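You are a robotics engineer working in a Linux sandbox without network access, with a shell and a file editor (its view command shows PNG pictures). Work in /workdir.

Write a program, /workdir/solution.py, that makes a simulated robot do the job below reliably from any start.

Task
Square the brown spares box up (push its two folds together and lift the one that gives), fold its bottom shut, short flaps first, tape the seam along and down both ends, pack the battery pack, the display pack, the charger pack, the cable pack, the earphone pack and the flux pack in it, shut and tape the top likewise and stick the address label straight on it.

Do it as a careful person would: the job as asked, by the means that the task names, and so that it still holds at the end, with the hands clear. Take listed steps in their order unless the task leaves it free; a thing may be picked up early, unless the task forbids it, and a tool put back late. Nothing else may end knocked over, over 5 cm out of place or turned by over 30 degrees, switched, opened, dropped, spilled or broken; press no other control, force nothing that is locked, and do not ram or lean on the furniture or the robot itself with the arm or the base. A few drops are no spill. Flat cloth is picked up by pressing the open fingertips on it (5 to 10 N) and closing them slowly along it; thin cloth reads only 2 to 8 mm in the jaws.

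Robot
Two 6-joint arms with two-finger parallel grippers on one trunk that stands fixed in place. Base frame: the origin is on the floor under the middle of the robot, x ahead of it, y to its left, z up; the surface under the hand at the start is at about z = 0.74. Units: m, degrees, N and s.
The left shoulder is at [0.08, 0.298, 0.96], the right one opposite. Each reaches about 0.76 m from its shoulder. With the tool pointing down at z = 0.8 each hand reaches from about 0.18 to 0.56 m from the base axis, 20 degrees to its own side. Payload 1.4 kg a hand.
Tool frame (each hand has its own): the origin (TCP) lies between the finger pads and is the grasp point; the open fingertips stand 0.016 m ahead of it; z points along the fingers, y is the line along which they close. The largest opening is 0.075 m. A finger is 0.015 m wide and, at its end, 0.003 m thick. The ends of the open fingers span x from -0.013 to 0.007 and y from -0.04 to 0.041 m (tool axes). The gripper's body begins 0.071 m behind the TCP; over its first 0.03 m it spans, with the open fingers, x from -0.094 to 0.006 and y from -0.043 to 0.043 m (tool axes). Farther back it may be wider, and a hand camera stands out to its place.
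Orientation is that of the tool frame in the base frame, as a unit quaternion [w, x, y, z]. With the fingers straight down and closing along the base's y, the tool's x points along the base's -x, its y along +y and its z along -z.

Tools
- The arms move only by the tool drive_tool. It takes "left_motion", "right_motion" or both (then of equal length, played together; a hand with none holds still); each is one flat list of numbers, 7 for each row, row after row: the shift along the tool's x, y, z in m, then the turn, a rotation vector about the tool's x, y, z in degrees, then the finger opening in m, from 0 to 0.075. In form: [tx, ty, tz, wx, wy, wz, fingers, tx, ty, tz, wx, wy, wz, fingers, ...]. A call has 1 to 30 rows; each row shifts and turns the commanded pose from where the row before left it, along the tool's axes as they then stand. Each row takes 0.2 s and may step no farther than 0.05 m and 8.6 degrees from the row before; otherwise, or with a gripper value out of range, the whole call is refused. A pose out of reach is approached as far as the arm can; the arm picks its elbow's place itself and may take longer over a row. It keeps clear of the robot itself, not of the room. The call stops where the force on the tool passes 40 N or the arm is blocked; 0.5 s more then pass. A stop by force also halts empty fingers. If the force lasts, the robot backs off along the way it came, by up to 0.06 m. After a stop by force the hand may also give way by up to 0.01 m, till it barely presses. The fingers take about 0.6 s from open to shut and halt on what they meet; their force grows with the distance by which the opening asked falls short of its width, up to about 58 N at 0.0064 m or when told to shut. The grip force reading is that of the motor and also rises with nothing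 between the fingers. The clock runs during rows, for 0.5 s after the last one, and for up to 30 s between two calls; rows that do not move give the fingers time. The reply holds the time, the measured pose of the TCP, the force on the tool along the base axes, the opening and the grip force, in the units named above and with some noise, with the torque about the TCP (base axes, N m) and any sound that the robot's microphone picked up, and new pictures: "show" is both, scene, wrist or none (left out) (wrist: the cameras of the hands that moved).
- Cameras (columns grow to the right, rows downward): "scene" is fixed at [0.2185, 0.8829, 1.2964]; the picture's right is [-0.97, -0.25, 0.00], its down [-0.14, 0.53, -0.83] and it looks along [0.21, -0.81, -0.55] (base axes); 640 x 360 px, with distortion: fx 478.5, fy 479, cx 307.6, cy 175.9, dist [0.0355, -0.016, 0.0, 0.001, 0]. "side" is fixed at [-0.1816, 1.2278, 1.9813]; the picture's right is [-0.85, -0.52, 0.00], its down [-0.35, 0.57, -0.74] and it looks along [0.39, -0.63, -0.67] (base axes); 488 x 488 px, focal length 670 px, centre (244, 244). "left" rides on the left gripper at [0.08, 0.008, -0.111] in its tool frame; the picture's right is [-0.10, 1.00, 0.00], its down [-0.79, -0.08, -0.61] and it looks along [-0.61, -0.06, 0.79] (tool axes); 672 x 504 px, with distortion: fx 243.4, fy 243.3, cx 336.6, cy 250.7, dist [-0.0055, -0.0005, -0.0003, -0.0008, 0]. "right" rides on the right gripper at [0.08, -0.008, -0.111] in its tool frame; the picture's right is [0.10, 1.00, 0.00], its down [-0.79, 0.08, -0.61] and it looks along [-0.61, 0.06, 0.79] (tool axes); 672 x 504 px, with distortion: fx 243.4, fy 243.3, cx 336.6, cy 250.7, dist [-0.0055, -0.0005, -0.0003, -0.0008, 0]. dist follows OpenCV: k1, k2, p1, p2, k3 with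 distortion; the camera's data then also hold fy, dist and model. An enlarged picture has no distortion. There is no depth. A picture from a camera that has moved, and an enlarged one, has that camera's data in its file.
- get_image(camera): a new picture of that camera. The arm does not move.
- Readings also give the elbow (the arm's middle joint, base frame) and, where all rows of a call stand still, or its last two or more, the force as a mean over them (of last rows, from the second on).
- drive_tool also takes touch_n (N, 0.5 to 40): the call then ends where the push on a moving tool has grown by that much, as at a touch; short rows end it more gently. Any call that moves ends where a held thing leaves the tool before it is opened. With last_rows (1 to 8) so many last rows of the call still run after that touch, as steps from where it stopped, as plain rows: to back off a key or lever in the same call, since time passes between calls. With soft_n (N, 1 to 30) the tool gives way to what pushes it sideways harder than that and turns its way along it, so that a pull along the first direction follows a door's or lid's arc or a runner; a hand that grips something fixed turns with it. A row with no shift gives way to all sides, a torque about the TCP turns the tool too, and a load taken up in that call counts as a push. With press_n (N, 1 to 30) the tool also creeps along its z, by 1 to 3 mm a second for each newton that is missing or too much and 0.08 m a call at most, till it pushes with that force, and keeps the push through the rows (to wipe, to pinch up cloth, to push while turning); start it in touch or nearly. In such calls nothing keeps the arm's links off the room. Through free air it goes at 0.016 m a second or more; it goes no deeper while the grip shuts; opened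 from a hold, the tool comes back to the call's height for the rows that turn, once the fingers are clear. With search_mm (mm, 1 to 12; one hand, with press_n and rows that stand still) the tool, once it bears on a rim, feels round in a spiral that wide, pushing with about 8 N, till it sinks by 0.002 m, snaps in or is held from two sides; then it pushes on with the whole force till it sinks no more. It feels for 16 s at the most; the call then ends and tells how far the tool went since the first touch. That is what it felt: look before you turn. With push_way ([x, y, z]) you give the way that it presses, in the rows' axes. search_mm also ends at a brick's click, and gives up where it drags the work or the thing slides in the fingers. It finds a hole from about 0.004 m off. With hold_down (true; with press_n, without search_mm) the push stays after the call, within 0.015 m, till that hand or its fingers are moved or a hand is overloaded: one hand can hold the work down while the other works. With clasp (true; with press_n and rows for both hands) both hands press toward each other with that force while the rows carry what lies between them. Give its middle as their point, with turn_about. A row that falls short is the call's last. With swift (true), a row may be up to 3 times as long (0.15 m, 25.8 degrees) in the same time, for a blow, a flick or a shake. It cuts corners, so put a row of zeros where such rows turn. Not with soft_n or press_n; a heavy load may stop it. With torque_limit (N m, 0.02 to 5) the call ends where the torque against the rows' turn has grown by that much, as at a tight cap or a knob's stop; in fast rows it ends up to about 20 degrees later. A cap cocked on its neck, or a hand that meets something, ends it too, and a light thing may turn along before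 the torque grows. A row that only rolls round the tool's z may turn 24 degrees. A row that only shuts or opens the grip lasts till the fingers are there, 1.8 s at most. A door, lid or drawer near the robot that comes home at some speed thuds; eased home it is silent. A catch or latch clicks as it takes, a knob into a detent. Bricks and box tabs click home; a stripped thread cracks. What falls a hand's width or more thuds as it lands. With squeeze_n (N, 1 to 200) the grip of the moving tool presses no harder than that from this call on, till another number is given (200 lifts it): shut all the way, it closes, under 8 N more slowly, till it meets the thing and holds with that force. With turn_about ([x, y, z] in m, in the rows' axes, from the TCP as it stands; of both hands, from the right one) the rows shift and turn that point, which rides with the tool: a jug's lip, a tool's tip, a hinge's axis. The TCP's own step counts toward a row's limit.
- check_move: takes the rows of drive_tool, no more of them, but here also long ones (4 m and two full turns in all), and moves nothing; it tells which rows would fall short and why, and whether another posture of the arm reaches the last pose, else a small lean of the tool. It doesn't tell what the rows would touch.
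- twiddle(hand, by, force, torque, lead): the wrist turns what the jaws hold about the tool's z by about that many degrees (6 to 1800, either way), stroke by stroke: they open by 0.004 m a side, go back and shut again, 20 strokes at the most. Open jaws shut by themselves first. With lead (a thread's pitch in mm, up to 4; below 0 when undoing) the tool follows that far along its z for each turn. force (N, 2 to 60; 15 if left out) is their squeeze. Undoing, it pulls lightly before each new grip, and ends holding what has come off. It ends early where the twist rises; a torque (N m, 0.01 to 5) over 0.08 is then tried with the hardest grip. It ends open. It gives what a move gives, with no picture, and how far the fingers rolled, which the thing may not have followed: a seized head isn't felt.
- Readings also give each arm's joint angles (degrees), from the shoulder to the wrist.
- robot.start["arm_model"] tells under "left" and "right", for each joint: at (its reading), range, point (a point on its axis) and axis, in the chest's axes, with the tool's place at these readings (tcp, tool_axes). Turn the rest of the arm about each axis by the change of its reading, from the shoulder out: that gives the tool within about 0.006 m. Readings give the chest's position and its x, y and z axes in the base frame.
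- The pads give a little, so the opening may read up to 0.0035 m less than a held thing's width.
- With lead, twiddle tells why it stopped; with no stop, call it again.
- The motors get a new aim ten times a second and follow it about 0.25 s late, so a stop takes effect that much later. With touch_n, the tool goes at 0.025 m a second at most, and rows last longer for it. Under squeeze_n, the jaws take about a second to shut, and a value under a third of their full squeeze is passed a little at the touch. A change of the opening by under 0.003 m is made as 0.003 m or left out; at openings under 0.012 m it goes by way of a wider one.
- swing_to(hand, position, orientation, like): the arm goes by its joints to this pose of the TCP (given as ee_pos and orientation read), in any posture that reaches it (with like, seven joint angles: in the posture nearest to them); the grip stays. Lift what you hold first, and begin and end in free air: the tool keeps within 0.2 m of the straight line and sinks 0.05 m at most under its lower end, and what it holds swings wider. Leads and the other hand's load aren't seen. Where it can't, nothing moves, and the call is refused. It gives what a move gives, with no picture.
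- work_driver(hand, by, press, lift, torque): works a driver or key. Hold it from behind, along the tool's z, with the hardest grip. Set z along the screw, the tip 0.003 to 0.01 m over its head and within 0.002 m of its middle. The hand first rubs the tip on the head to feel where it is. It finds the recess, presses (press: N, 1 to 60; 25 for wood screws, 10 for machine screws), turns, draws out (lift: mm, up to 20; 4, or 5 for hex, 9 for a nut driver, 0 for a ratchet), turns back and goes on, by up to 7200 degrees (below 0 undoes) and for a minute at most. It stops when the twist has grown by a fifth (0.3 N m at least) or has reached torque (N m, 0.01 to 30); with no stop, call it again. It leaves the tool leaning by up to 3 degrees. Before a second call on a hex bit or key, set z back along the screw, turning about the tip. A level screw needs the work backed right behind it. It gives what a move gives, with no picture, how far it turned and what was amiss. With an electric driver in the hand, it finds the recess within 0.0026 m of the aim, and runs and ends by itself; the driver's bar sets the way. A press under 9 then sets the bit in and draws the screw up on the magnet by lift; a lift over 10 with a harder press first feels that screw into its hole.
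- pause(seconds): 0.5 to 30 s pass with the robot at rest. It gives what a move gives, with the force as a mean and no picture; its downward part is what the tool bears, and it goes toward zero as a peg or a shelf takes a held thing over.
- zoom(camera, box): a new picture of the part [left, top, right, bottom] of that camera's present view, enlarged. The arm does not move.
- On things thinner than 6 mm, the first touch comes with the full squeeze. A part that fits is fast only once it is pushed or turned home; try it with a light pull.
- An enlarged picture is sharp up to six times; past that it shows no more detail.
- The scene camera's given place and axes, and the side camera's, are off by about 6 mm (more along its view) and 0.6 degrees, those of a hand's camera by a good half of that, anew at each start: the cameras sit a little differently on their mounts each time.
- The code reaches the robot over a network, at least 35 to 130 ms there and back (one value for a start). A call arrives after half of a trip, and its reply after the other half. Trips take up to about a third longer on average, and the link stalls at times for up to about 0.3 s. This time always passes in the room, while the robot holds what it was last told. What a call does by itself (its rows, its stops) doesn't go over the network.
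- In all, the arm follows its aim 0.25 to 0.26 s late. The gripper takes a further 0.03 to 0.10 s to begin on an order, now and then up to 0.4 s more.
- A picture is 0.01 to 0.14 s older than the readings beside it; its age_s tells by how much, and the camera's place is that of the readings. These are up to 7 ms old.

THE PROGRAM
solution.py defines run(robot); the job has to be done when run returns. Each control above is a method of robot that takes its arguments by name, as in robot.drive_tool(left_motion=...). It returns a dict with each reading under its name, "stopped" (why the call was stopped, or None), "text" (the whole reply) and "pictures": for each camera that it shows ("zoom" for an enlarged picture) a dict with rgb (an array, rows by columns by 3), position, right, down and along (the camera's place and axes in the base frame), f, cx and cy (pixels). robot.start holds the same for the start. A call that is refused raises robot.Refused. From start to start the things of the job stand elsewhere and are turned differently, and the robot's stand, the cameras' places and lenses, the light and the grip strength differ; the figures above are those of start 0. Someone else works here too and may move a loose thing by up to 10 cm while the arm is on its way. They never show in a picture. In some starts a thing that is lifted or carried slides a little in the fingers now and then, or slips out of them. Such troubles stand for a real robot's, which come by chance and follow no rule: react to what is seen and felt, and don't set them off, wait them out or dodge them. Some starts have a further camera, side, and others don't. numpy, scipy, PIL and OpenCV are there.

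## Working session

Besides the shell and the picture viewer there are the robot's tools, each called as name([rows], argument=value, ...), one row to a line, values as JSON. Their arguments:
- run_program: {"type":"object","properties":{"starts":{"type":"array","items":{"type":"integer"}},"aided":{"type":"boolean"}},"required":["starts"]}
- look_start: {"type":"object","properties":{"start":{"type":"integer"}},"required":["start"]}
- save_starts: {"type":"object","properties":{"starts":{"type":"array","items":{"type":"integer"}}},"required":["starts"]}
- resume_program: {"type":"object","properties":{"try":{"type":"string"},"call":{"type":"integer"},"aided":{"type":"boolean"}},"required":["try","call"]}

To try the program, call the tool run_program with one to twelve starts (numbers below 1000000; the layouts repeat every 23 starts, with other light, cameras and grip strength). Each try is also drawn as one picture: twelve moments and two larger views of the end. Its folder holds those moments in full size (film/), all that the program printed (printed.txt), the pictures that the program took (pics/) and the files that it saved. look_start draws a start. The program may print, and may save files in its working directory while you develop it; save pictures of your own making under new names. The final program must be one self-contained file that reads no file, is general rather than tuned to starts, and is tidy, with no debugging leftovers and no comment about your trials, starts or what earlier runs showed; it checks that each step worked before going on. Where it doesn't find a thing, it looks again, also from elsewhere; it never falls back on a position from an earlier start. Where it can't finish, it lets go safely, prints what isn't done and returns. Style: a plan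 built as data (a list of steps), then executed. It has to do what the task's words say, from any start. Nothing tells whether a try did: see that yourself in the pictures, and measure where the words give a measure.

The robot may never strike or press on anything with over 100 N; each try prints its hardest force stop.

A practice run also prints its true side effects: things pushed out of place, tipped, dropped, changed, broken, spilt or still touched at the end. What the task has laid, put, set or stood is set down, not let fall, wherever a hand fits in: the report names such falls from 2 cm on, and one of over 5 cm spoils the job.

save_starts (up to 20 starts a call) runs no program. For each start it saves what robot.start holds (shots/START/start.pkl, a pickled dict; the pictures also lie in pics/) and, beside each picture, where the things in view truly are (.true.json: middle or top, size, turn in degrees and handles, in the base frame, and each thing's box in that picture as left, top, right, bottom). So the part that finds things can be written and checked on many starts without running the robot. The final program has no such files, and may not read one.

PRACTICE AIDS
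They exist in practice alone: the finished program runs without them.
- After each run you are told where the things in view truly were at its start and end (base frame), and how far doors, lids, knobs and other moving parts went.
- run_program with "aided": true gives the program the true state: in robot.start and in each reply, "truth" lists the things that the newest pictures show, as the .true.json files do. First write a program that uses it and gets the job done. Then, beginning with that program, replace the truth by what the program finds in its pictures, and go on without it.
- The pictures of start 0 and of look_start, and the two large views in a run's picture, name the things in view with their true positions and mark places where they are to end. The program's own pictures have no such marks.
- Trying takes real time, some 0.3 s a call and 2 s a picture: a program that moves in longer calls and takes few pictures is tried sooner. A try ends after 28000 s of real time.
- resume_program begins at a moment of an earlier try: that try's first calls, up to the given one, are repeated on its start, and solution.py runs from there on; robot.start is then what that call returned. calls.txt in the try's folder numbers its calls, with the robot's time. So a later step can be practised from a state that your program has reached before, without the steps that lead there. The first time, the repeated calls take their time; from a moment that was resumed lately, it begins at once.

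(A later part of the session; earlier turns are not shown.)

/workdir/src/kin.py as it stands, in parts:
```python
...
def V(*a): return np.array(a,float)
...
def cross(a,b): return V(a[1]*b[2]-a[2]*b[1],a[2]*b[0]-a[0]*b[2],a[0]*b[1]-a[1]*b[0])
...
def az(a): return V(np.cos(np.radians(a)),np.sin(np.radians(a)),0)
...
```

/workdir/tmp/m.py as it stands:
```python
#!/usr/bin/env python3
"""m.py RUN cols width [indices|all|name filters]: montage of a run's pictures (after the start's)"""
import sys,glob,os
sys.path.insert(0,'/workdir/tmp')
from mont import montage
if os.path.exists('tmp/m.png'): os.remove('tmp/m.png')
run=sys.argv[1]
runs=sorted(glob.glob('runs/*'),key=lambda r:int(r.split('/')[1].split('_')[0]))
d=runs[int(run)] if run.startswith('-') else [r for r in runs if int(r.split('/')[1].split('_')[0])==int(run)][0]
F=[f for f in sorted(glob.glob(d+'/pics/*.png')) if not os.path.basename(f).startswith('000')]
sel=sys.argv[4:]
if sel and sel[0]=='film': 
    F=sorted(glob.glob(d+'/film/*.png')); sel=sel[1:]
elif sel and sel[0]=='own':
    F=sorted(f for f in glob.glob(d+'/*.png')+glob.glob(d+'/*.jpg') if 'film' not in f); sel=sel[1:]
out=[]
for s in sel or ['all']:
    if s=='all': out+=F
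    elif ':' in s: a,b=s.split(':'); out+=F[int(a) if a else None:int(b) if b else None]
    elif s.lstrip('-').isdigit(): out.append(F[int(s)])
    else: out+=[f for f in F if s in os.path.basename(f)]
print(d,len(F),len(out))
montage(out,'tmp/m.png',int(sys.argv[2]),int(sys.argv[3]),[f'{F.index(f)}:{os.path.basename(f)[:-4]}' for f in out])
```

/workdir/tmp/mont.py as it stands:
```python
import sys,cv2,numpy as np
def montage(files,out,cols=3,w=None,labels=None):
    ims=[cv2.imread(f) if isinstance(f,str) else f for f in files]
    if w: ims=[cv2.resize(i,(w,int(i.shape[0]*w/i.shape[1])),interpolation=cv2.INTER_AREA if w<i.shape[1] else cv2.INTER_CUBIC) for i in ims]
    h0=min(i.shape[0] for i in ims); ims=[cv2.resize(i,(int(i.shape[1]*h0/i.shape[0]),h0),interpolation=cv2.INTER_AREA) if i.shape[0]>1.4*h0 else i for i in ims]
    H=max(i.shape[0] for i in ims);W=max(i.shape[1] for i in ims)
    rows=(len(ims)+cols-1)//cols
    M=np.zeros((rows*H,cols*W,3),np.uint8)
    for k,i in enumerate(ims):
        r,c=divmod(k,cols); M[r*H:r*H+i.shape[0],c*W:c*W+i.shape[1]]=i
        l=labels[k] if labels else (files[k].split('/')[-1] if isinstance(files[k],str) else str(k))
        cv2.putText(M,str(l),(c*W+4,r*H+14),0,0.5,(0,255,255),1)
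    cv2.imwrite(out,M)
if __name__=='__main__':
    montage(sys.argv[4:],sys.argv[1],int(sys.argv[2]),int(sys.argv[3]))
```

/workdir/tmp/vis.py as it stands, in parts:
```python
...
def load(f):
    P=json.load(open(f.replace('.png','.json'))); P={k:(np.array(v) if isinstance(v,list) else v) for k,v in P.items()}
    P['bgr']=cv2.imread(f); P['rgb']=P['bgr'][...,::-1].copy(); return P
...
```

```bash
cd /workdir && for e in 10 12 13 14 17 19; do echo "=== e$e"; cat exp/e$e.py; done
```

```text
=== e10
def boxframe(b):
    t=b.T['box']; c=V(*t['centre']); c[2]=0.74; u=az(t['yaw']); return c,u,cross(Z,u)
def crack(b,aL=35):
    c,u,v=boxframe(b)
    RL=frame(-Z*cosd(aL)+u*sind(aL),-v); RR=frame(-Z+0.05*v,-v)
    tip=lambda h: b.pose(h)[0]+b.pose(h)[1]@TIP
    L=c-0.125*u; Rr=c+0.278*u
    b.move(left=(*tipP(L+0.08*Z,RL),0),right=(*tipP(Rr+0.08*Z,RR),0))
    b.move(left=tipP(L+0.015*Z,RL),right=tipP(Rr+0.015*Z,RR),step=0.015)
    b.move(left=tipP(L-0.002*Z,RL),right=tipP(Rr-0.002*Z,RR),step=0.005)
    zl,zr=tip('left')[2]-0.74,tip('right')[2]-0.74
    b.move(left=tipP(L+(zl+0.001)*Z,RL),right=tipP(Rr+(zr+0.003)*Z,RR),step=0.005)
    L=c-0.112*u+zl*Z; Rr=c+0.264*u+(zr+0.003)*Z
    b.move(left=tipP(L+0.001*Z,RL),right=tipP(Rr,RR),step=0.005)
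    def sq(F,z,n,d=0):
        b.move(n=n,left=tipP(L,RL),right=tipP(Rr+z*Z-d*u,RR),push=dict(left=(TIP,F*u-(4+0.3*F)*Z),right=(TIP,-F*u+(0.4+F*-z/0.37)*Z)))
    sq(6,0,2); sq(6,0.03,4)
    for F in (15,28):
        sq(F,0.03,3); b.rep(F,['right']); boxrep(b)
    def arc(ths,Fs,out=0):
        P=[(*tipP(Rr+0.15*((cosd(t)-1)*u+(sind(t)-0.035)*Z)+out*u,RR),0,(TIP,-F*(u*cosd(t*0.4)+Z*sind(t*0.4)))) for t,F in zip(ths,Fs)]
        Q=[(*tipP(L,RL),0,(TIP,F*u-7*Z)) for F in Fs]
        b.play(dict(left=Q,right=P))
    ths=np.arange(14,96,4.); arc(ths,np.interp(ths,[14,25,60,95],[22,12,6,5])); b.rep('arc'); boxrep(b)
    b.call('pause',seconds=2)
    ths=np.arange(90,30,-6.); arc(ths,np.interp(ths,[30,60,90],[-6,0,2])); boxrep(b)
    arc([34],[0],0.06); boxrep(b)
    return zl,zr
def square(b,zl,zr):
    c,u,v=boxframe(b)
    RL=lambda a: frame(-Z*cosd(a)+u*sind(a),-v)
    g=0.03
    def notch(th,pre,a=None):
        a=a if a is not None else np.interp(th,[0,90,145],[45,40,22])
        z=-Z*cosd(a)-u*sind(a); e=u*cosd(a)-Z*sind(a); w=cosd(th)*u+sind(th)*Z
        K=c+0.11*u+(0.0035+zr)*Z+0.15*w+0.0035*Z+0.0035*u
        G=g+0.003
        up=K-u*G*(cosd(a)+sind(a)/np.tan(np.radians(max(th,90-a))))
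        mid=up+e*G/2
        dg=unit(c-0.11*u-K)
        return (*tipP(mid+pre*dg,frame(z+0.15*v,-v)),g)
    th0=b.T['box left wall']['now']
    if th0<10: return
    b.move(left=tipP(c-0.112*u+(zl-0.006)*Z,RL(45)),right=notch(th0,-0.05))
    b.move(right=notch(th0,0.01),step=0.008); b.rep('nest'); boxrep(b)
    b.play(dict(right=[notch(t,0.012) for t in np.arange(th0,116,4)])); b.rep('116'); boxrep(b)
    p,R,_=notch(116,0.012); b.move(right=(p-0.005*Z,R))
    b.move(left=tipP(c-0.112*u+(zl+0.003)*Z,RL(45))); b.move(left=tipP(c-0.26*u+0.09*Z,RL(45)),step=0.02); boxrep(b)
    def press(t):
        p,R,_=notch(t,0.006); return p-0.007*Z,R,g
    b.play(dict(right=[press(t) for t in np.arange(116,146,3)])); b.rep('145',['right']); boxrep(b)
    b.call('pause',seconds=7)
    b.play(dict(right=[press(t) for t in np.arange(142,100,-4)]+[notch(t,0) for t in (100,96,92)]+[notch(90,-d) for d in(0.02,0.04,0.06)])); boxrep(b)
def run(robot):
    b=B(robot); zl,zr=crack(b); square(b,zl,zr)
=== e12
def boxframe(b):
    t=b.T['box']; c=V(*t['centre']); c[2]=0.74; u=az(t['yaw']); return c,u,cross(Z,u)
def run(robot):
    b=B(robot); c,u,v=boxframe(b)
    def H(s): return frame(s*u*0.75-0.62*Z+0.3*v,-v)
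    m=c+0.0785*Z-0.033*v
    def both(m,gap,F=0,**k):
        b.move(left=(*tipP(m-(0.1135+gap)*u,H(1)),0),right=(*tipP(m+(0.1135+gap)*u,H(-1)),0),push=dict(left=(TIP,F*u),right=(TIP,-F*u)),**k)
    both(m+0.03*Z,0.04); both(m,0.012,step=0.02); both(m,0,step=0.005); both(m,0,4,n=3); b.rep('clasp'); boxrep(b)
    for z in(0.03,0.06,0.09,0.12): both(m+z*Z,0,4,step=0.01); boxrep(b)
    b.rep('up'); b.zoom('side',m+0.1*Z,0.3)
    both(m+0.12*Z,0,2,n=3); boxrep(b);both(m+0.12*Z,0,0.5,n=3); boxrep(b)
=== e13
def look(b):
    b.T={k:v for k,v in b.T.items() if not k.startswith('box')}; b.call('get_image',camera='side'); T=dict(b.T); boxrep(b); b.T={**T,**b.T}
def part(b,side,end):
    for k in (f'box {side} {end} flap',f'box {side} wall'):
        if k in b.T: return V(*b.T[k]['centre'])
def run(robot):
    b=B(robot); u=az(-90); v=cross(Z,u)
    def H(s): return frame(s*u*0.75-0.62*Z+0.3*v,-v)
    def both(m,gap,F=0,**k):
        b.move(left=(*tipP(m-(0.1135+gap)*u,H(1)),0),right=(*tipP(m+(0.1135+gap)*u,H(-1)),0),push=dict(left=(TIP,F*u),right=(TIP,-F*u)),**k)
    m=V(0.40,0.03,0.9385); both(m,0,4,step=0.02); m[2]=0.74+0.124+0.033-0.002; both(m,0,4,step=0.01); both(m,0.03,step=0.01)
    look(b); L=part(b,'left','bottom'); R=part(b,'right','bottom'); print(L,R)
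    hinge=0.74+0.124+0.045; c=(L+R)/2; c[2]=hinge; u=unit((R-L)*V(1,1,0)); v=cross(Z,u)
    th=b.T['box right wall']['now']
    def P(s,d,z,g,skew=0,w=0):
        R=rot(Z,skew)@frame(-Z+0.3*v,-v); return (*tipP(c+s*d*u+z*Z+w*v,R),g)
    b.move(left=P(-1,0.16,0.1,0.07),right=P(1,0.16,0.1,0.07))
    sk=90-th
    b.move(left=P(-1,0.111,0.1,0.07,sk),right=P(1,0.111,0.1,0.07,sk))
    b.move(left=P(-1,0.111,0.045,0.07,sk),right=P(1,0.111,0.045,0.07,sk),step=0.015)
    b.move(left=P(-1,0.111,0.045,0,sk),right=P(1,0.111,0.045,0,sk),n=4); b.rep('pinch'); look(b)
    c=V(0.40,0.03,hinge); u=az(-85); v=cross(Z,u)
    b.move(left=P(-1,0.111,0.055,0),right=P(1,0.111,0.055,0),step=0.01); look(b)
    b.move(left=P(-1,0.111,0.055,0,-62),right=P(1,0.111,0.055,0,-62),turn=5); b.rep('skew'); look(b)
    b.call('pause',seconds=5)
    b.move(left=P(-1,0.111,0.055,0),right=P(1,0.111,0.055,0),turn=5); b.move(left=P(-1,0.111,0.044,0),right=P(1,0.111,0.044,0),step=0.005); look(b)
    b.move(right=P(1,0.111,0.044,0.07),n=3); b.move(right=P(1,0.111,0.1,0.07)); look(b)
=== e14
def run(robot):
    b=B(robot)
    hinge=0.909; c=V(0.42,0.03,hinge); u=az(-72); v=cross(Z,u)
    def P(s,d,z,g,skew=0,w=0):
        R=rot(Z,skew)@frame(-Z+0.3*v,-v); return (*tipP(c+s*d*u+z*Z+w*v,R),g)
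    b.move(left=P(-1,0.111,0.055,0),right=P(1,0.111,0.055,0),step=0.01)
    b.move(left=P(-1,0.111,0.055,0,62),right=P(1,0.111,0.055,0,62),turn=5); b.rep('skew'); look(b)
    b.call('pause',seconds=5)
    b.move(left=P(-1,0.111,0.055,0,5),right=P(1,0.111,0.055,0,5),turn=5); b.move(left=P(-1,0.111,0.044,0,5),right=P(1,0.111,0.044,0,5),step=0.005); look(b)
    b.move(left=P(-1,0.111,0.044,0.04),right=P(1,0.111,0.044,0.04),n=3); b.move(left=P(-1,0.111,0.1,0.04),right=P(1,0.111,0.1,0.04)); look(b)
    t=b.T['box inside']; c=V(*t['top']); c[2]=hinge; u=az(t['yaw']); u*=-np.sign(u[1]); v=cross(Z,u)
    def F(s,phi,r,tilt=28,out=0):
        R=frame(-Z*cosd(tilt)-s*u*sind(tilt),s*u)
        return (*tipP(c+s*u*(0.11+out-r*sind(phi))+Z*r*cosd(phi),R),0.075)
    b.move(left=F(-1,0,0.1,out=0.03),right=F(1,0,0.1,out=0.03))
    b.move(left=F(-1,0,0.06,out=0.025),right=F(1,0,0.06,out=0.025)); b.rep('pre'); look(b)
    for a,e in((0,45),(45,90),(90,136)):
        ph=np.arange(a,e,7.5)+7.5
        b.play({h:[F(s,p,np.interp(p,[0,60,140],[0.06,0.058,0.05])) for p in ph] for h,s in(('left',-1),('right',1))}); b.rep(e); look(b)
    b.call('pause',seconds=6)
    b.play({h:[F(s,p,0.05) for p in (130,115,100,85,70,55,40)] for h,s in(('left',-1),('right',1))}); look(b)
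    b.move(left=F(-1,0,0.1,out=0.03),right=F(1,0,0.1,out=0.03)); look(b)
=== e17
def run(robot):
    b=B(robot); c,u,v=boxpose(b)
    def F(s,phi,r,out=0,f=0):
        tilt=np.interp(phi,[90,150],[18,10])
        R=frame(-Z*cosd(tilt)-s*u*sind(tilt)+0.36*v,-v)
        return (*tipP(c+s*u*(0.11+out-r*sind(phi))+Z*r*cosd(phi)+0.003*v,R),0,(TIP,-f*(s*u*cosd(phi)+Z*sind(phi))))
    both=lambda ph,f:{h:[F(s,p,np.interp(p,[0,60,150],[0.055,0.052,0.044]),0,f(p)) for p in ph] for h,s in(('left',-1),('right',1))}
    for a,e in((0,45),(45,90),(90,143)):
        b.play(both(np.arange(a,e,7.5)+7.5,lambda p:np.interp(p,[0,30,150],[2,7,7]))); b.rep(e); look(b)
    b.call('pause',seconds=6); look(b)
    b.play(both((135,120,105,90,75,60,45),lambda p:np.interp(p,[100,135],[0,2]))); look(b)
    b.move(left=F(-1,0,0.1,out=0.03)[:3],right=F(1,0,0.1,out=0.03)[:3]); look(b)
    H='right'
    c=V(0.489,-0.195,0.769); Rg=rot(Z,7)
    G=grasp(0); p,R=c+Rg@G[0],Rg@G[1]
    b.move(right=(V(0.38,-0.24,0.96),frame(-Z+0.25*X,-X),0.06))
    b.move(right=(p+0.06*Z,R))
    b.move(right=(p,R),step=0.01); b.grip(H,0); b.rep('grip',[H]); b.load[H]=(3.6,V(-0.1,0.02,0))
    b.move(right=(p+0.03*Z,R),step=0.015)
    c=V(0.40,-0.31,0.769); Rg=rot(Z,-75); p,R=c+Rg@G[0],Rg@G[1]
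    b.move(right=(c+G[0]+0.1*Z,G[1])); b.move(right=(p+0.1*Z,R)); b.move(right=(p+0.015*Z,R)); b.rep('hov',[H]); b.load[H]=None
    b.move(right=(p,R),step=0.006); b.rep('down',[H]); b.grip(H,0.06)
    b.move(right=(p+0.09*Z,R),show='wrist'); print(b.T['red tape gun'])
=== e19
def run(robot):
    b=B(robot); c,u,v=boxpose(b)
    def F(s,phi,r,out=0,f=0):
        tilt=np.interp(phi,[90,150],[18,10])
        R=frame(-Z*cosd(tilt)-s*u*sind(tilt)+0.36*v,-v)
        return (*tipP(c+s*u*(0.11+out-r*sind(phi))+Z*r*cosd(phi)+0.003*v,R),0,(TIP,-f*(s*u*cosd(phi)+Z*sind(phi))))
    both=lambda P:{h:[F(s,p,r,0,f) for p,r,f in P] for h,s in(('left',-1),('right',1))}
    for P in(((145,0.048,3),(137,0.053,1),(130,0.058,0)),((120,0.064,0),(110,0.068,0),(100,0.068,0),(85,0.068,0),(60,0.06,0),(30,0.06,0))):
        b.play(both(P)); b.rep(P[-1][0]); boxrep(b)
    b.move(left=F(-1,0,0.1,out=0.03)[:3],right=F(1,0,0.1,out=0.03)[:3]); look(b)
    H='right'
    c=V(0.489,-0.195,0.769); Rg=rot(Z,7)
    G=grasp(0,-0.05); p,R=c+Rg@G[0],Rg@G[1]
    b.move(right=(V(0.38,-0.24,0.96),frame(-Z+0.25*X,-X),0.06))
    b.move(right=(p+0.06*Z,R))
    b.move(right=(p-0.003*Z,R),step=0.01); b.grip(H,0); b.rep('grip',[H]); b.load[H]=(3.6,V(-0.08,0.02,0))
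    b.move(right=(p+0.12*Z,R),step=0.03,show='wrist'); print(b.T['red tape gun'])
    c=V(0.36,-0.30,0.769); Rg=rot(Z,-80); p,R=c+Rg@G[0],Rg@G[1]
    b.move(right=(p+0.12*Z,R),show='wrist'); print(b.T['red tape gun']); b.move(right=(p+0.025*Z,R),show='wrist'); print(b.T['red tape gun']); b.rep('hov',[H]); b.load[H]=None
    b.move(right=(p,R),step=0.006); b.rep('down',[H]); b.grip(H,0.06)
    b.move(right=(p+0.09*Z,R),show='wrist'); print(b.T['red tape gun'])
    b.move(right=(V(0.33,-0.27,0.92),frame(-Z+0.25*X,-X),0)); look(b)
```

```bash
cd /workdir && for e in 26 27 29 30 31 32; do echo "=== e$e"; cat exp/e$e.py; done; tmp/m.py 54 3 520 zoom
```

```text
=== e26
def run(robot):
    b=B(robot); c,u,v=boxpose(b,0.913); b.A=np.column_stack([u,v,Z])
    RR=frame(-Z+0.36*v,-v); oR=V(-0.01,0,0.016); RL=frame(u*sind(35)-Z*cosd(35),-u); oL=V(0,0.003*np.sign(RL[:,1]@-v),0.016)
    Rs=frame(-Z+0.9*v,-v); Ls=rot(u,-30)@RL
    b.move(left=put(c+0.11*v+0.1*Z,Ls,0,oL),right=put(c-0.105*v+0.11*Z,RR,0.06,oR))
    b.move(left=put(c+0.09*v-0.012*Z,Ls,0,oL),right=put(c-0.095*v+0.055*Z,RR,0.06,oR),step=0.02)
    fold(b,c,-v,'right',RR,0.06,oR,18,'left',Ls,0,oL); look(b)
    c,u,v=boxpose(b,0.913)
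    b.move(left=put(c+0.095*v+0.055*Z,RL,0,oL),right=put(c-0.105*v+0.06*Z,Rs,0.06,oR)); b.move(right=put(c-0.087*v-0.012*Z,Rs,0.06,oR),step=0.02)
    fold(b,c,v,'left',RL,0,oL,10,'right',Rs,0.06,oR); look(b)
=== e27
def run(robot):
    b=B(robot); gun=dict(centre=[0.376,-0.291,0.769],yaw=-82)
    c,u,v=boxpose(b,0.915); b.A=np.column_stack([u,v,Z])
    b.move(right=(b.goal('right')[0]+0.08*Z-0.04*v,b.goal('right')[1]))
    pickgun(b,gun); holdA(b,c,u); look(b); b.zoom('left',c,0.1)
    c,u,v=boxpose(b,0.915); H='right'; d=-u
    P=lambda s,z,n: (*tool(GF,c+s*u+z*Z,gunR(d,n)),0)
    b.swing(right=ik(H,*P(0.19,0.0,0)[:2])[0]); b.move(right=P(0.145,-0.055,0),step=0.015); gunrep(b,'near',c,u)
    r=Roll(b,c,u)
    for s in (0.14,0.135,0.13): r.step((s,0,-0.055),0,0,0,free=True)
    for N in (2,4): r.step((0.12,0,-0.055),0,0,N,gain=0)
    b.zoom('scene',c+0.12*u-0.03*Z,0.09)
    r.T+=1
    for z in np.arange(-0.05,-0.009,0.004): r.step((0.12,0,z),0,0,np.interp(z,[-0.05,-0.015],[4,8]))
    gunrep(b,'',c,u); b.zoom('scene',c+0.12*u-0.03*Z,0.09); b.zoom('right',c+0.12*u-0.03*Z,0.09)
=== e29
def run(robot):
    b=B(robot); c,u,v=boxpose(b,0.915); b.A=np.column_stack([u,v,Z])
    gunrep(b,'',c,u); print(b.last['clock']); b.call('get_image',camera='right')
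    r=Roll(b,c,u)
    for s in (0.14,0.135,0.13): r.step((s,0,-0.055),0,0,0,free=True)
    for N in (2,4): r.step((0.12,0,-0.055),0,0,N,gain=0)
    r.T+=1
    for k,z in enumerate(np.arange(-0.05,-0.009,0.005)):
        r.step((0.12,0,z),0,0,5)
        if k%3==2: gunrep(b,'',c,u)
    r.step((0.118,0,-0.005),0,0,3); ue=r.at()[0]-0.012
    for z,a in ((0.002,0),(0.009,20),(0.014,45)): r.step((ue+0.012,0,z),a,0,1.5,free=True)
    gunrep(b,'',c,u); b.zoom('scene',c+0.1*u,0.07)
    for s in (0.006,0,-0.006): r.step((ue+s,0,0.014),90,0,1,free=True)
    for k,s in enumerate(np.arange(0.094,0.035,-0.008)): r.step((s,0,0.012),90,-k*0.5,min(3+k,5))
    gunrep(b,'',c,u); b.zoom('left',c+0.06*u,0.1); b.zoom('side',c+0.06*u,0.1); b.call('get_image',camera='right')
=== e30
def run(robot):
    b=B(robot); c,u,v=boxpose(b,0.915); b.A=np.column_stack([u,v,Z])
    r=Roll(b,c,u); r.T=0.3; r.S=-0.6; gunrep(b,'',c,u)
    holdB(b,c,u); gunrep(b,'B',c,u); r.T=0.6
    for s in np.arange(0.028,-0.1,-0.01): r.step((s,0,0.012),90,np.interp(s,[-0.095,0.03],[-57,-5]),5)
    gunrep(b,'',c,u); b.zoom('scene',c-0.08*u,0.1)
    for s,z,a,N in ((-0.102,0.011,90,3),(-0.11,0.012,90,1.5),(-0.118,0.011,110,1.5),(-0.125,0.005,150,1.5),(-0.126,-0.003,180,1.5)): r.step((s,0,z),a,-57,N,free=True)
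    b.zoom('scene',c-0.1*u,0.1)
    for k,z in enumerate(np.arange(-0.008,-0.06,-0.006)): r.step((-0.12,0,z),180,-57,min(3+k,5))
    gunrep(b,'',c,u); b.zoom('scene',c-0.1*u-0.03*Z,0.1)
    for n in (-52,-47,-42,-37,-32): r.step((-0.12,0,-0.057),180,n,5)
    gunrep(b,'',c,u); b.zoom('scene',c-0.1*u-0.03*Z,0.1)
=== e31
def run(robot):
    b=B(robot); c,u,v=boxpose(b,0.915); b.A=np.column_stack([u,v,Z]); gun=dict(centre=[0.376,-0.291,0.769],yaw=-82)
    P=lambda s,z,n: (*tool(GF,c+s*u+z*Z,gunR(-u,n)),0)
    b.move(right=P(-0.145,-0.055,-35),n=3); b.move(right=P(-0.145,0.04,-35)); b.zoom('scene',c-0.1*u-0.03*Z,0.1)
    p,M=b.goal('left'); b.move(left=(p,M),n=2); b.move(left=(p+0.04*Z,M)); b.move(left=(V(0.36,0.25,1.0),frame(-Z+0.4*X,-X)))
    b.move(right=P(0.1,0.06,-10)); parkgun(b,gun); look(b); print(b.T['red tape gun'])
    b.zoom('side',c,0.17); b.zoom('scene',c-0.03*Z,0.16); b.zoom('scene',V(0.85,0.05,0.88),0.2); b.zoom('side',V(0.85,0.05,0.88),0.25)
    c,u,v=boxpose(b,0.915); m,u=shove(b,c,np.degrees(np.arctan2(u[1],u[0])),V(0.42,0.0,0),-75,0.86); look(b)
    c,u,v=boxpose(b,0.915); m=c-0.083*Z+0.018*v
    clasp(b,m,u,0.01); clasp(b,m,u,0,3.5,n=3); b.rep('clasp')
    clasp(b,m+0.03*Z,u,0,3.5,n=3); boxrep(b); clasp(b,m+0.07*Z,u,0,3.5,n=3); boxrep(b); b.call('pause',seconds=1.5); boxrep(b)
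=== e32
def run(robot):
    b=B(robot); t=b.T['box']; u=az(t['yaw']); v=cross(Z,u); b.A=np.column_stack([u,v,Z])
    c=V(*t['centre']); m,u=shove(b,c,t['yaw'],V(0.36,-0.02,0),-75,0.8); look(b); t=b.T['box']; u=az(t['yaw']); v=cross(Z,u)
    m=V(*t['centre'][:2],0.74+0.062)+0.035*v
    clasp(b,m,u,0.01); clasp(b,m,u,0,3.5,n=3); b.trim('left','right'); b.rep('clasp')
    for z in (0.82,0.835,0.848,0.856):
        clasp(b,V(*m[:2],z),u,0,3.5,n=3); b.call('pause',seconds=0.5); print(z,tip(b,'left')[2].round(3),end=''); boxrep(b)
    m[2]=0.826; clasp(b,m,u,0,3.5,step=0.008); boxrep(b); clasp(b,m,u,0.02,n=3); look(b)
    c,u,v=boxpose(b,0.84); m,u=shove(b,c,yawof(u),V(0.41,-0.02,0),-36,0.79); clasp(b,m+0.2*Z,u,0.04); home(b,'left','right'); look(b)
    c,u,v=boxpose(b,0.84)
    for name,du,row,z in (('battery',-0.029,1,0.768),('display',0.029,1,0.768),('charger',-0.027,-1,0.772),('cable',0,1,0.792),('earphone',0.028,-1,0.772),('flux',0,-1,0.807)):
        t=b.T[name+' pack']; pick(b,t); place(b,c,u,du,row,z,t['size'][0]); b.call('get_image',camera='left'); look(b); c,u,v=boxpose(b,0.84)
        t=b.T[name+' pack']; print('   ->',((V(*t['centre'])-c*V(1,1,0))@np.column_stack([u,v,Z])).round(3),t['yaw'],t['tilt'])
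runs/054_start12 27 6
```

View /workdir/tmp/m.png

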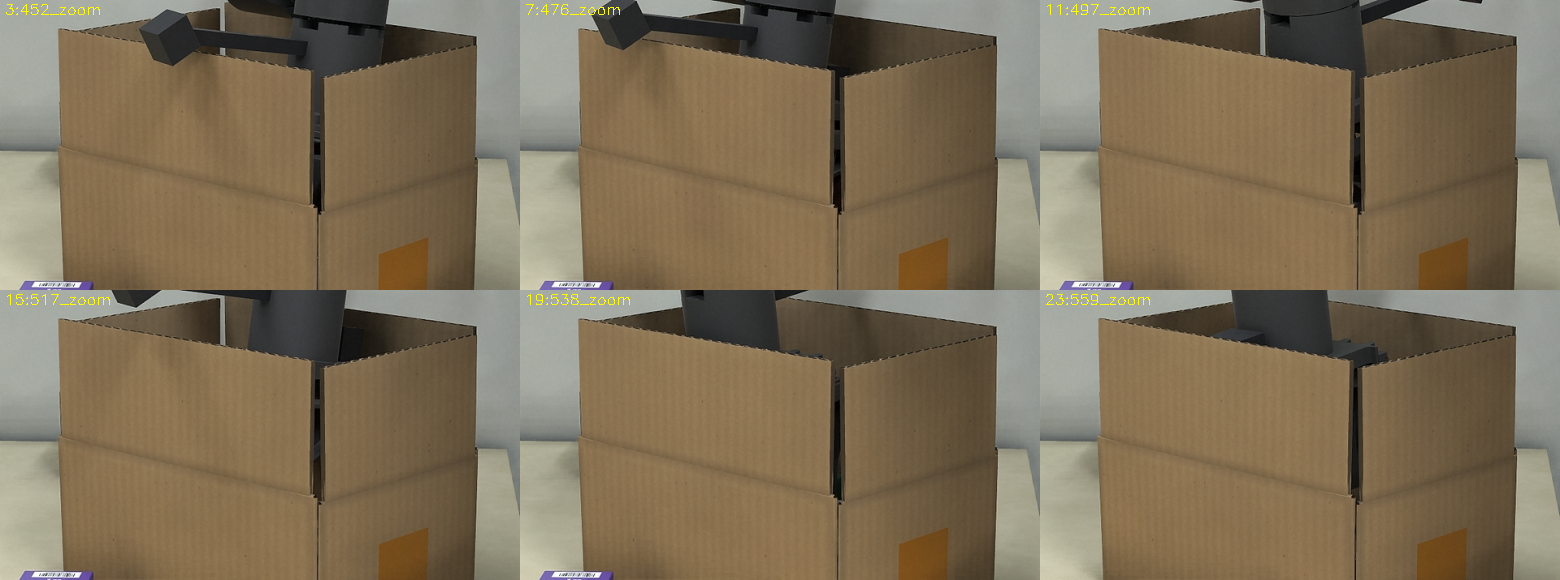

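```bash
cd /workdir && tmp/m.py 54 3 520 left; cat runs/054_start12/printed.txt | tail -70
```

```text
runs/054_start12 27 6
   box [0.454, 0.043, 0.79] -39.0 90 th [87.5] 
pick battery pack 38 0
[379] at l tip=[0.384 0.507 0.753] e=[ 2. -2. -0.] re=[-0. -1. -0.] F=[-1.0, -0.3, 1.7] g=0.0703
   held 0.0496 14.2
[389] low l tip=[0.408 0.034 0.775] e=[-2.  0.  7.] re=[-0. -0. -0.] F=[-0.7, -0.8, 2.1] g=0.0496
   box [0.454, 0.043, 0.79] -39.0 90 th [87.5] LB=90
   inside [0.406, -0.017, 0.748] -39.0
   -> [-0.025  0.031  0.757] -38.0 6
pick display pack -8 39
   REACH left 5 6 -8 [-30.  83.  24.  72.  51.  92.]
   REACH left 2 3 -8 [-30.  87.  24.  68.  51.  92.]
[401] at l tip=[0.6   0.441 0.751] e=[-2. -2. -5.] re=[-0.  0. -0.] F=[-4.5, -2.4, 2.4] g=0.0696
   REACH left 1 2 -8 [-30.  83.  24.  72.  51.  92.]
   held 0.049 11.8
[412] low l tip=[ 0.454 -0.004  0.777] e=[-0. -1.  9.] re=[-1. -1. -0.] F=[-0.6, -1.2, 1.1] g=0.049
   box [0.454, 0.043, 0.79] -39.0 90 th [87.5] 
   inside [0.406, -0.017, 0.748] -39.0
   -> [0.031 0.022 0.759] -40.0 6
pick charger pack 39 0
[423] at l tip=[0.402 0.377 0.765] e=[-2.  1. -2.] re=[ 0.  0. -0.] F=[-1.7, -0.6, 1.3] g=0.0701
   held 0.0451 11.3
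[432] low l tip=[ 0.357 -0.034  0.792] e=[-3. -4. 20.] re=[-2.  1.  0.] F=[-0.7, -1.4, 7.0] g=0.0454
   box [0.454, 0.043, 0.79] -39.0 90 th [87.5] LB=90
   -> [-0.024 -0.034  0.775] 140.0 24
pick cable pack 11 0
[443] at l tip=[0.558 0.162 0.758] e=[-0.  1. -1.] re=[ 0. -0.  0.] F=[-1.2, 1.2, 0.8] g=0.0703
   held 0.0409 12.7
[452] low l tip=[0.429 0.018 0.799] e=[-3.  3.  7.] re=[0. 0. 0.] F=[-4.9, 4.4, -0.3] g=0.0409
   box [0.454, 0.043, 0.79] -39.0 90 th [87.5] 
   inside [0.406, -0.017, 0.748] -39.0
   -> [-0.003  0.036  0.783] -42.0 2
pick earphone pack 11 6
[463] at l tip=[0.566 0.294 0.761] e=[ 1. -1.  0.] re=[-0. -0. -0.] F=[-1.2, -0.3, 1.2] g=0.0701
   held 0.0469 11.8
[472] low l tip=[ 0.401 -0.066  0.795] e=[-3. -1. 23.] re=[-1.  0.  0.] F=[1.3, -1.4, 9.2] g=0.0469
   box [0.454, 0.043, 0.79] -39.0 90 th [87.5] KB=90
   -> [ 0.027 -0.036  0.773] 137.0 31
pick flux pack 5 6
[483] at l tip=[0.531 0.05  0.779] e=[  4. -10.  15.] re=[-4. -1. -1.] F=[-7.0, 3.7, 7.5] g=0.0699
   held 0.0 32.3
[492] low l tip=[ 0.378 -0.044  0.807] e=[-3.  2.  0.] re=[0. 1. 0.] F=[0.0, 0.9, -1.2] g=0.0
   box [0.455, 0.042, 0.79] -39.0 90 th [87.5] KB=90
   -> [-0.046  0.149  0.756] 4.0 0
```

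View /workdir/tmp/m.png

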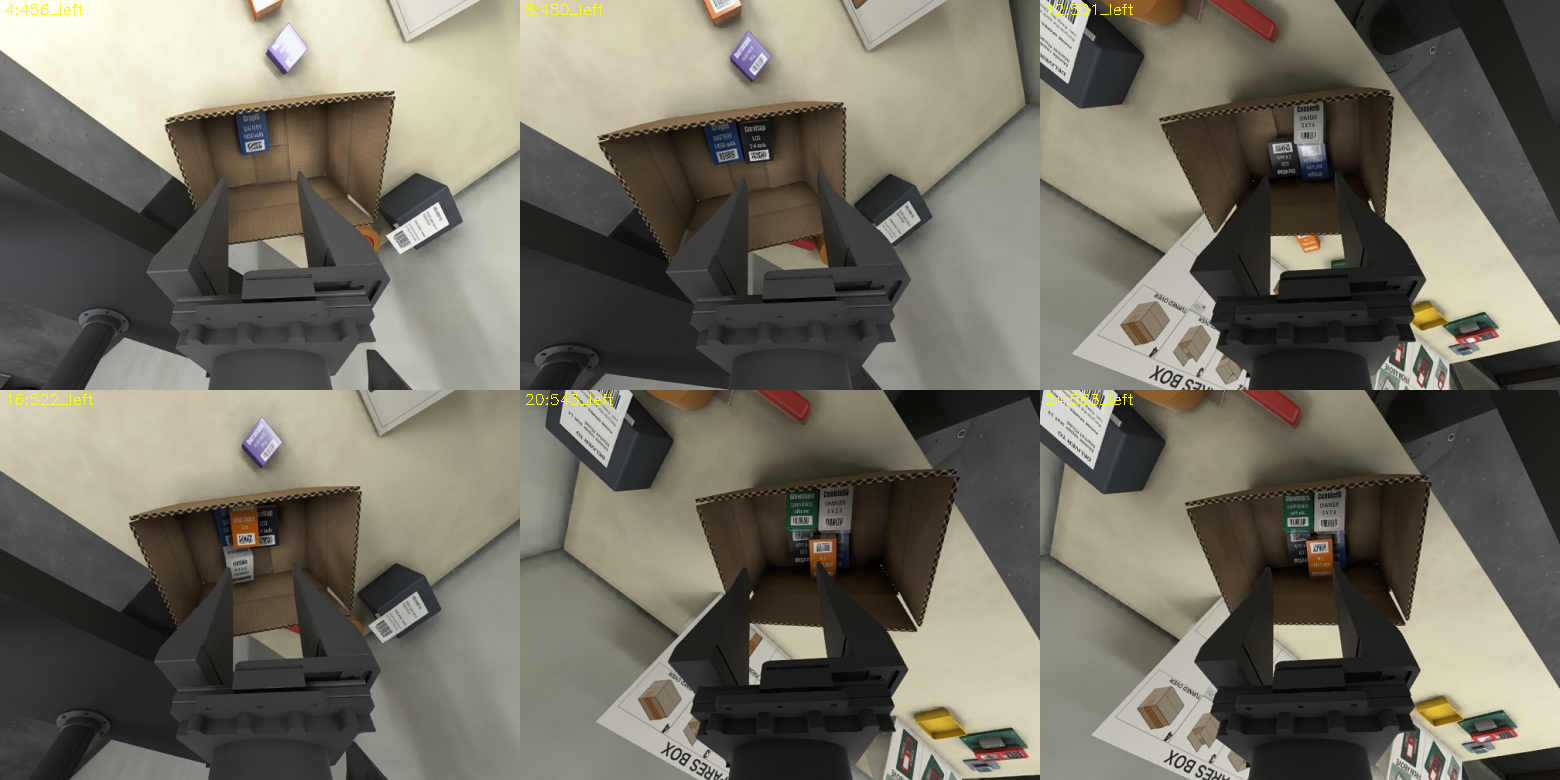

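```bash
cd /workdir
ls shots/0 shots/0/pics; python3 - <<'E'
import json,glob
for f in sorted(glob.glob('shots/3/pics/*.true.json')):
    T=json.load(open(f)); print(f)
    T=T if isinstance(T,list) else T.get('things',T)
    for t in T: print('  ',{k:v for k,v in t.items()})
    break
E
ls tmp
```

```text
shots/0:
pics
start.pkl

shots/0/pics:
000_left.json
000_left.png
000_left.true.json
000_right.json
000_right.png
000_right.true.json
000_scene.json
000_scene.png
000_scene.true.json
000_side.json
000_side.png
000_side.true.json
shots/3/pics/000_left.true.json
   {'name': 'brown spares box', 'centre': [0.339, 0.038, 0.742], 'size': [0.22, 0.096, 0.004], 'yaw': -88.0, 'tilt': 0, 'foot_top_z': [0.74, 0.743], 'box': [131, 132, 273, 206]}
   {'name': 'battery pack', 'centre': [0.455, 0.322, 0.751], 'size': [0.05, 0.07, 0.022], 'yaw': -152.0, 'tilt': 0, 'foot_top_z': [0.74, 0.762], 'box': [362, 219, 403, 266]}
   {'name': 'brown spares box inside', 'top': [0.297, 0.037, 0.818], 'size': [0.208, 0.138], 'yaw': -88.0}
   {'name': 'display pack', 'centre': [0.283, 0.263, 0.752], 'size': [0.05, 0.068, 0.024], 'yaw': -77.0, 'tilt': 0, 'foot_top_z': [0.74, 0.764], 'box': [317, 81, 376, 162]}
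   {'name': 'charger pack', 'centre': [0.233, 0.391, 0.758], 'size': [0.046, 0.06, 0.036], 'yaw': 167.0, 'tilt': 0, 'foot_top_z': [0.74, 0.776], 'box': [434, 18, 533, 95]}
   {'name': 'cable pack', 'centre': [0.542, 0.142, 0.754], 'size': [0.042, 0.072, 0.028], 'yaw': -8.0, 'tilt': 0, 'foot_top_z': [0.74, 0.768], 'box': [276, 273, 308, 302]}
   {'name': 'earphone pack', 'centre': [0.355, 0.357, 0.755], 'size': [0.048, 0.056, 0.03], 'yaw': -95.0, 'tilt': 0, 'foot_top_z': [0.74, 0.77], 'box': [398, 155, 453, 207]}
   {'name': 'flux pack', 'centre': [0.587, 0.302, 0.756], 'size': [0.042, 0.042, 0.032], 'yaw': 104.0, 'tilt': 0, 'foot_top_z': [0.74, 0.772], 'box': [361, 286, 389, 317]}
   {'name': 'address label', 'centre': [0.495, -0.447, 0.815], 'size': [0.076, 0.114, 0.0], 'yaw': -90.0, 'tilt': 0, 'foot_top_z': [0.814, 0.816]}
   {'name': 'brown spares box front bottom flap', 'centre': [0.253, 0.036, 0.742], 'handles': [[0.222, 0.07, 0.742]], 'moves': 'turns', 'axis': [-0.03, 1.0, 0.0], 'pivot': [0.291, 0.037, 0.742], 'now': 0.0, 'shut_open': [90.0, 0.0], 'box': [84, 53, 249, 147]}
   {'name': 'brown spares box left bottom flap', 'centre': [0.255, 0.071, 0.748], 'handles': [[0.226, 0.046, 0.749]], 'moves': 'turns', 'axis': [0.03, -1.0, 0.03], 'pivot': [0.294, 0.072, 0.748], 'now': 0.0, 'shut_open': [90.0, 0.0], 'box': [89, 58, 249, 151]}
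   {'name': 'brown spares box left wall', 'centre': [0.338, 0.073, 0.748], 'moves': 'turns', 'axis': [-1.0, -0.03, 0.0], 'pivot': [0.34, -0.002, 0.749], 'now': 2.0, 'shut_open': [90.0, 0.0], 'box': [132, 136, 271, 215]}
   {'name': 'brown spares box back bottom flap', 'centre': [0.257, -0.114, 0.751], 'handles': [[0.229, -0.151, 0.751]], 'moves': 'turns', 'axis': [0.03, -1.0, 0.0], 'pivot': [0.295, -0.113, 0.751], 'now': 0.0, 'shut_open': [90.0, 0.0], 'box': [-6, 72, 128, 163]}
   {'name': 'brown spares box back wall', 'centre': [0.344, -0.112, 0.751], 'moves': 'turns', 'axis': [-1.0, -0.03, 0.0], 'pivot': [0.347, -0.221, 0.749], 'now': 178.0, 'shut_open': [90.0, 0.0], 'box': [-7, 147, 172, 229]}
   {'name': 'brown spares box left top flap', 'centre': [0.42, 0.076, 0.748], 'handles': [[0.45, 0.077, 0.748]], 'moves': 'turns', 'axis': [-0.03, 1.0, -0.03], 'pivot': [0.382, 0.075, 0.748], 'now': 0.0, 'shut_open': [90.0, 0.0], 'box': [171, 204, 281, 255]}
   {'name': 'brown spares box front top flap', 'centre': [0.425, 0.041, 0.742], 'handles': [[0.455, 0.042, 0.742]], 'moves': 'turns', 'axis': [0.03, -1.0, 0.0], 'pivot': [0.387, 0.04, 0.742], 'now': 0.0, 'shut_open': [90.0, 0.0], 'box': [170, 206, 283, 254]}
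a.py
hm.py
k.py
k2.py
k3.py
k4.py
k5.py
m.png
m.py
m1.png
m2.png
mont.py
ov.py
vis.py
```

```bash
cd /workdir && cat > tmp/lay.py <<'E'
exec(open('/workdir/tmp/vis.py').read())
def truth(s):
    T={}
    for f in sorted(glob.glob(f'/workdir/shots/{s}/pics/*.true.json')):
        J=json.load(open(f)); J=J if isinstance(J,list) else J.get('things',J)
        for t in J: T[t['name'].replace('brown spares ','')]=t
    return T
if __name__=='__main__':
    S=300; tiles=[]
    for s in range(23):
        T=truth(s); im=np.full((230,390,3),255,np.uint8)
        px=lambda p:(int((0.7-p[1])*S),int(225-(p[0]-0.1)*S))
        def box(c,yaw,x0,x1,y0,y1,col,th=1):
            u=az(yaw);v=cross(Z,u);c=V(*c); P=[px(c+a*u+b*v) for a,b in((x0,y0),(x1,y0),(x1,y1),(x0,y1))]
            cv2.polylines(im,[np.array(P)],True,col,1) if th>0 else cv2.fillPoly(im,[np.array(P)],col)
        for y in(0.3,-0.3): cv2.circle(im,px((0.06,y)),int(0.53*S),(210,210,210),1)
        t=T['box']; box(t['centre'],t['yaw'],-0.11,0.26,-0.123,0.123,(40,100,160)); box(t['centre'],t['yaw'],-0.11,0.11,-0.048,0.048,(40,100,160))
        for n,col in dict(battery=(200,60,0),display=(0,0,0),charger=(170,170,170),cable=(0,130,255),earphone=(0,160,0),flux=(160,0,160)).items():
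            if n+' pack' in T: t=T[n+' pack']; a,b,_=t['size']; box(t['centre'],t['yaw'],-a/2,a/2,-b/2,b/2,col,-1)
        if 'address label' in T: t=T['address label']; box(t['centre'],t['yaw'],-0.038,0.038,-0.057,0.057,(0,0,0))
        if 'red tape gun' in T: t=T['red tape gun']; box(t['centre'],t['yaw'],-0.153,0.153,-0.06,0.06,(0,0,255))
        cv2.drawMarker(im,px((0.42,0)),(0,0,255)); cv2.putText(im,str(s)+(' side' if glob.glob(f'shots/{s}/pics/000_side.png') else ''),(3,14),0,0.5,(0,0,0)); cv2.rectangle(im,(0,0),(389,229),(0,0,0)); tiles.append(im)
        print(s,T['box']['centre'][:2],T['box']['yaw'],[k for k in T if 'box' not in k and 'pack' not in k],[n for n in 'battery display charger cable earphone flux'.split() if n+' pack' not in T])
    tiles.append(tiles[0]*0)
    cv2.imwrite('tmp/m.png',np.vstack([np.hstack(tiles[i:i+4]) for i in range(0,24,4)]))
E
python3 tmp/lay.py
```

```text
0 [0.38, 0.088] -88.0 ['address label'] []
1 [0.335, 0.049] -59.0 ['address label'] []
2 [0.46, 0.017] -59.0 ['address label'] []
3 [0.339, 0.038] -88.0 ['address label'] []
4 [0.382, 0.133] -104.0 ['address label'] []
5 [0.396, 0.024] -79.0 ['address label'] []
6 [0.329, 0.084] -84.0 ['address label'] []
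7 [0.36, 0.105] -90.0 ['address label'] []
8 [0.319, 0.105] -85.0 ['address label'] []
9 [0.521, 0.133] -98.0 ['address label', 'red tape gun'] []
10 [0.411, 0.144] -104.0 ['address label', 'yellow scrap tray'] []
11 [0.432, 0.141] -84.0 ['address label'] []
12 [0.317, 0.166] -85.0 ['address label', 'label feeder', 'red tape gun'] []
13 [0.46, 0.155] -90.0 ['address label'] []
14 [0.488, 0.125] -71.0 ['address label'] []
15 [0.291, 0.045] -82.0 ['address label'] []
16 [0.34, 0.038] -90.0 ['address label'] []
17 [0.321, 0.142] -90.0 ['address label'] []
18 [0.331, 0.179] -78.0 ['address label'] []
19 [0.457, 0.088] -102.0 ['address label'] []Traceback (most recent call last):
  File "/workdir/tmp/lay.py", line 17, in <module>
    t=T['box']; box(t['centre'],t['yaw'],-0.11,0.26,-0.123,0.123,(40,100,160)); box(t['centre'],t['yaw'],-0.11,0.11,-0.048,0.048,(40,100,160))
      ~^^^^^^^
KeyError: 'box'
```

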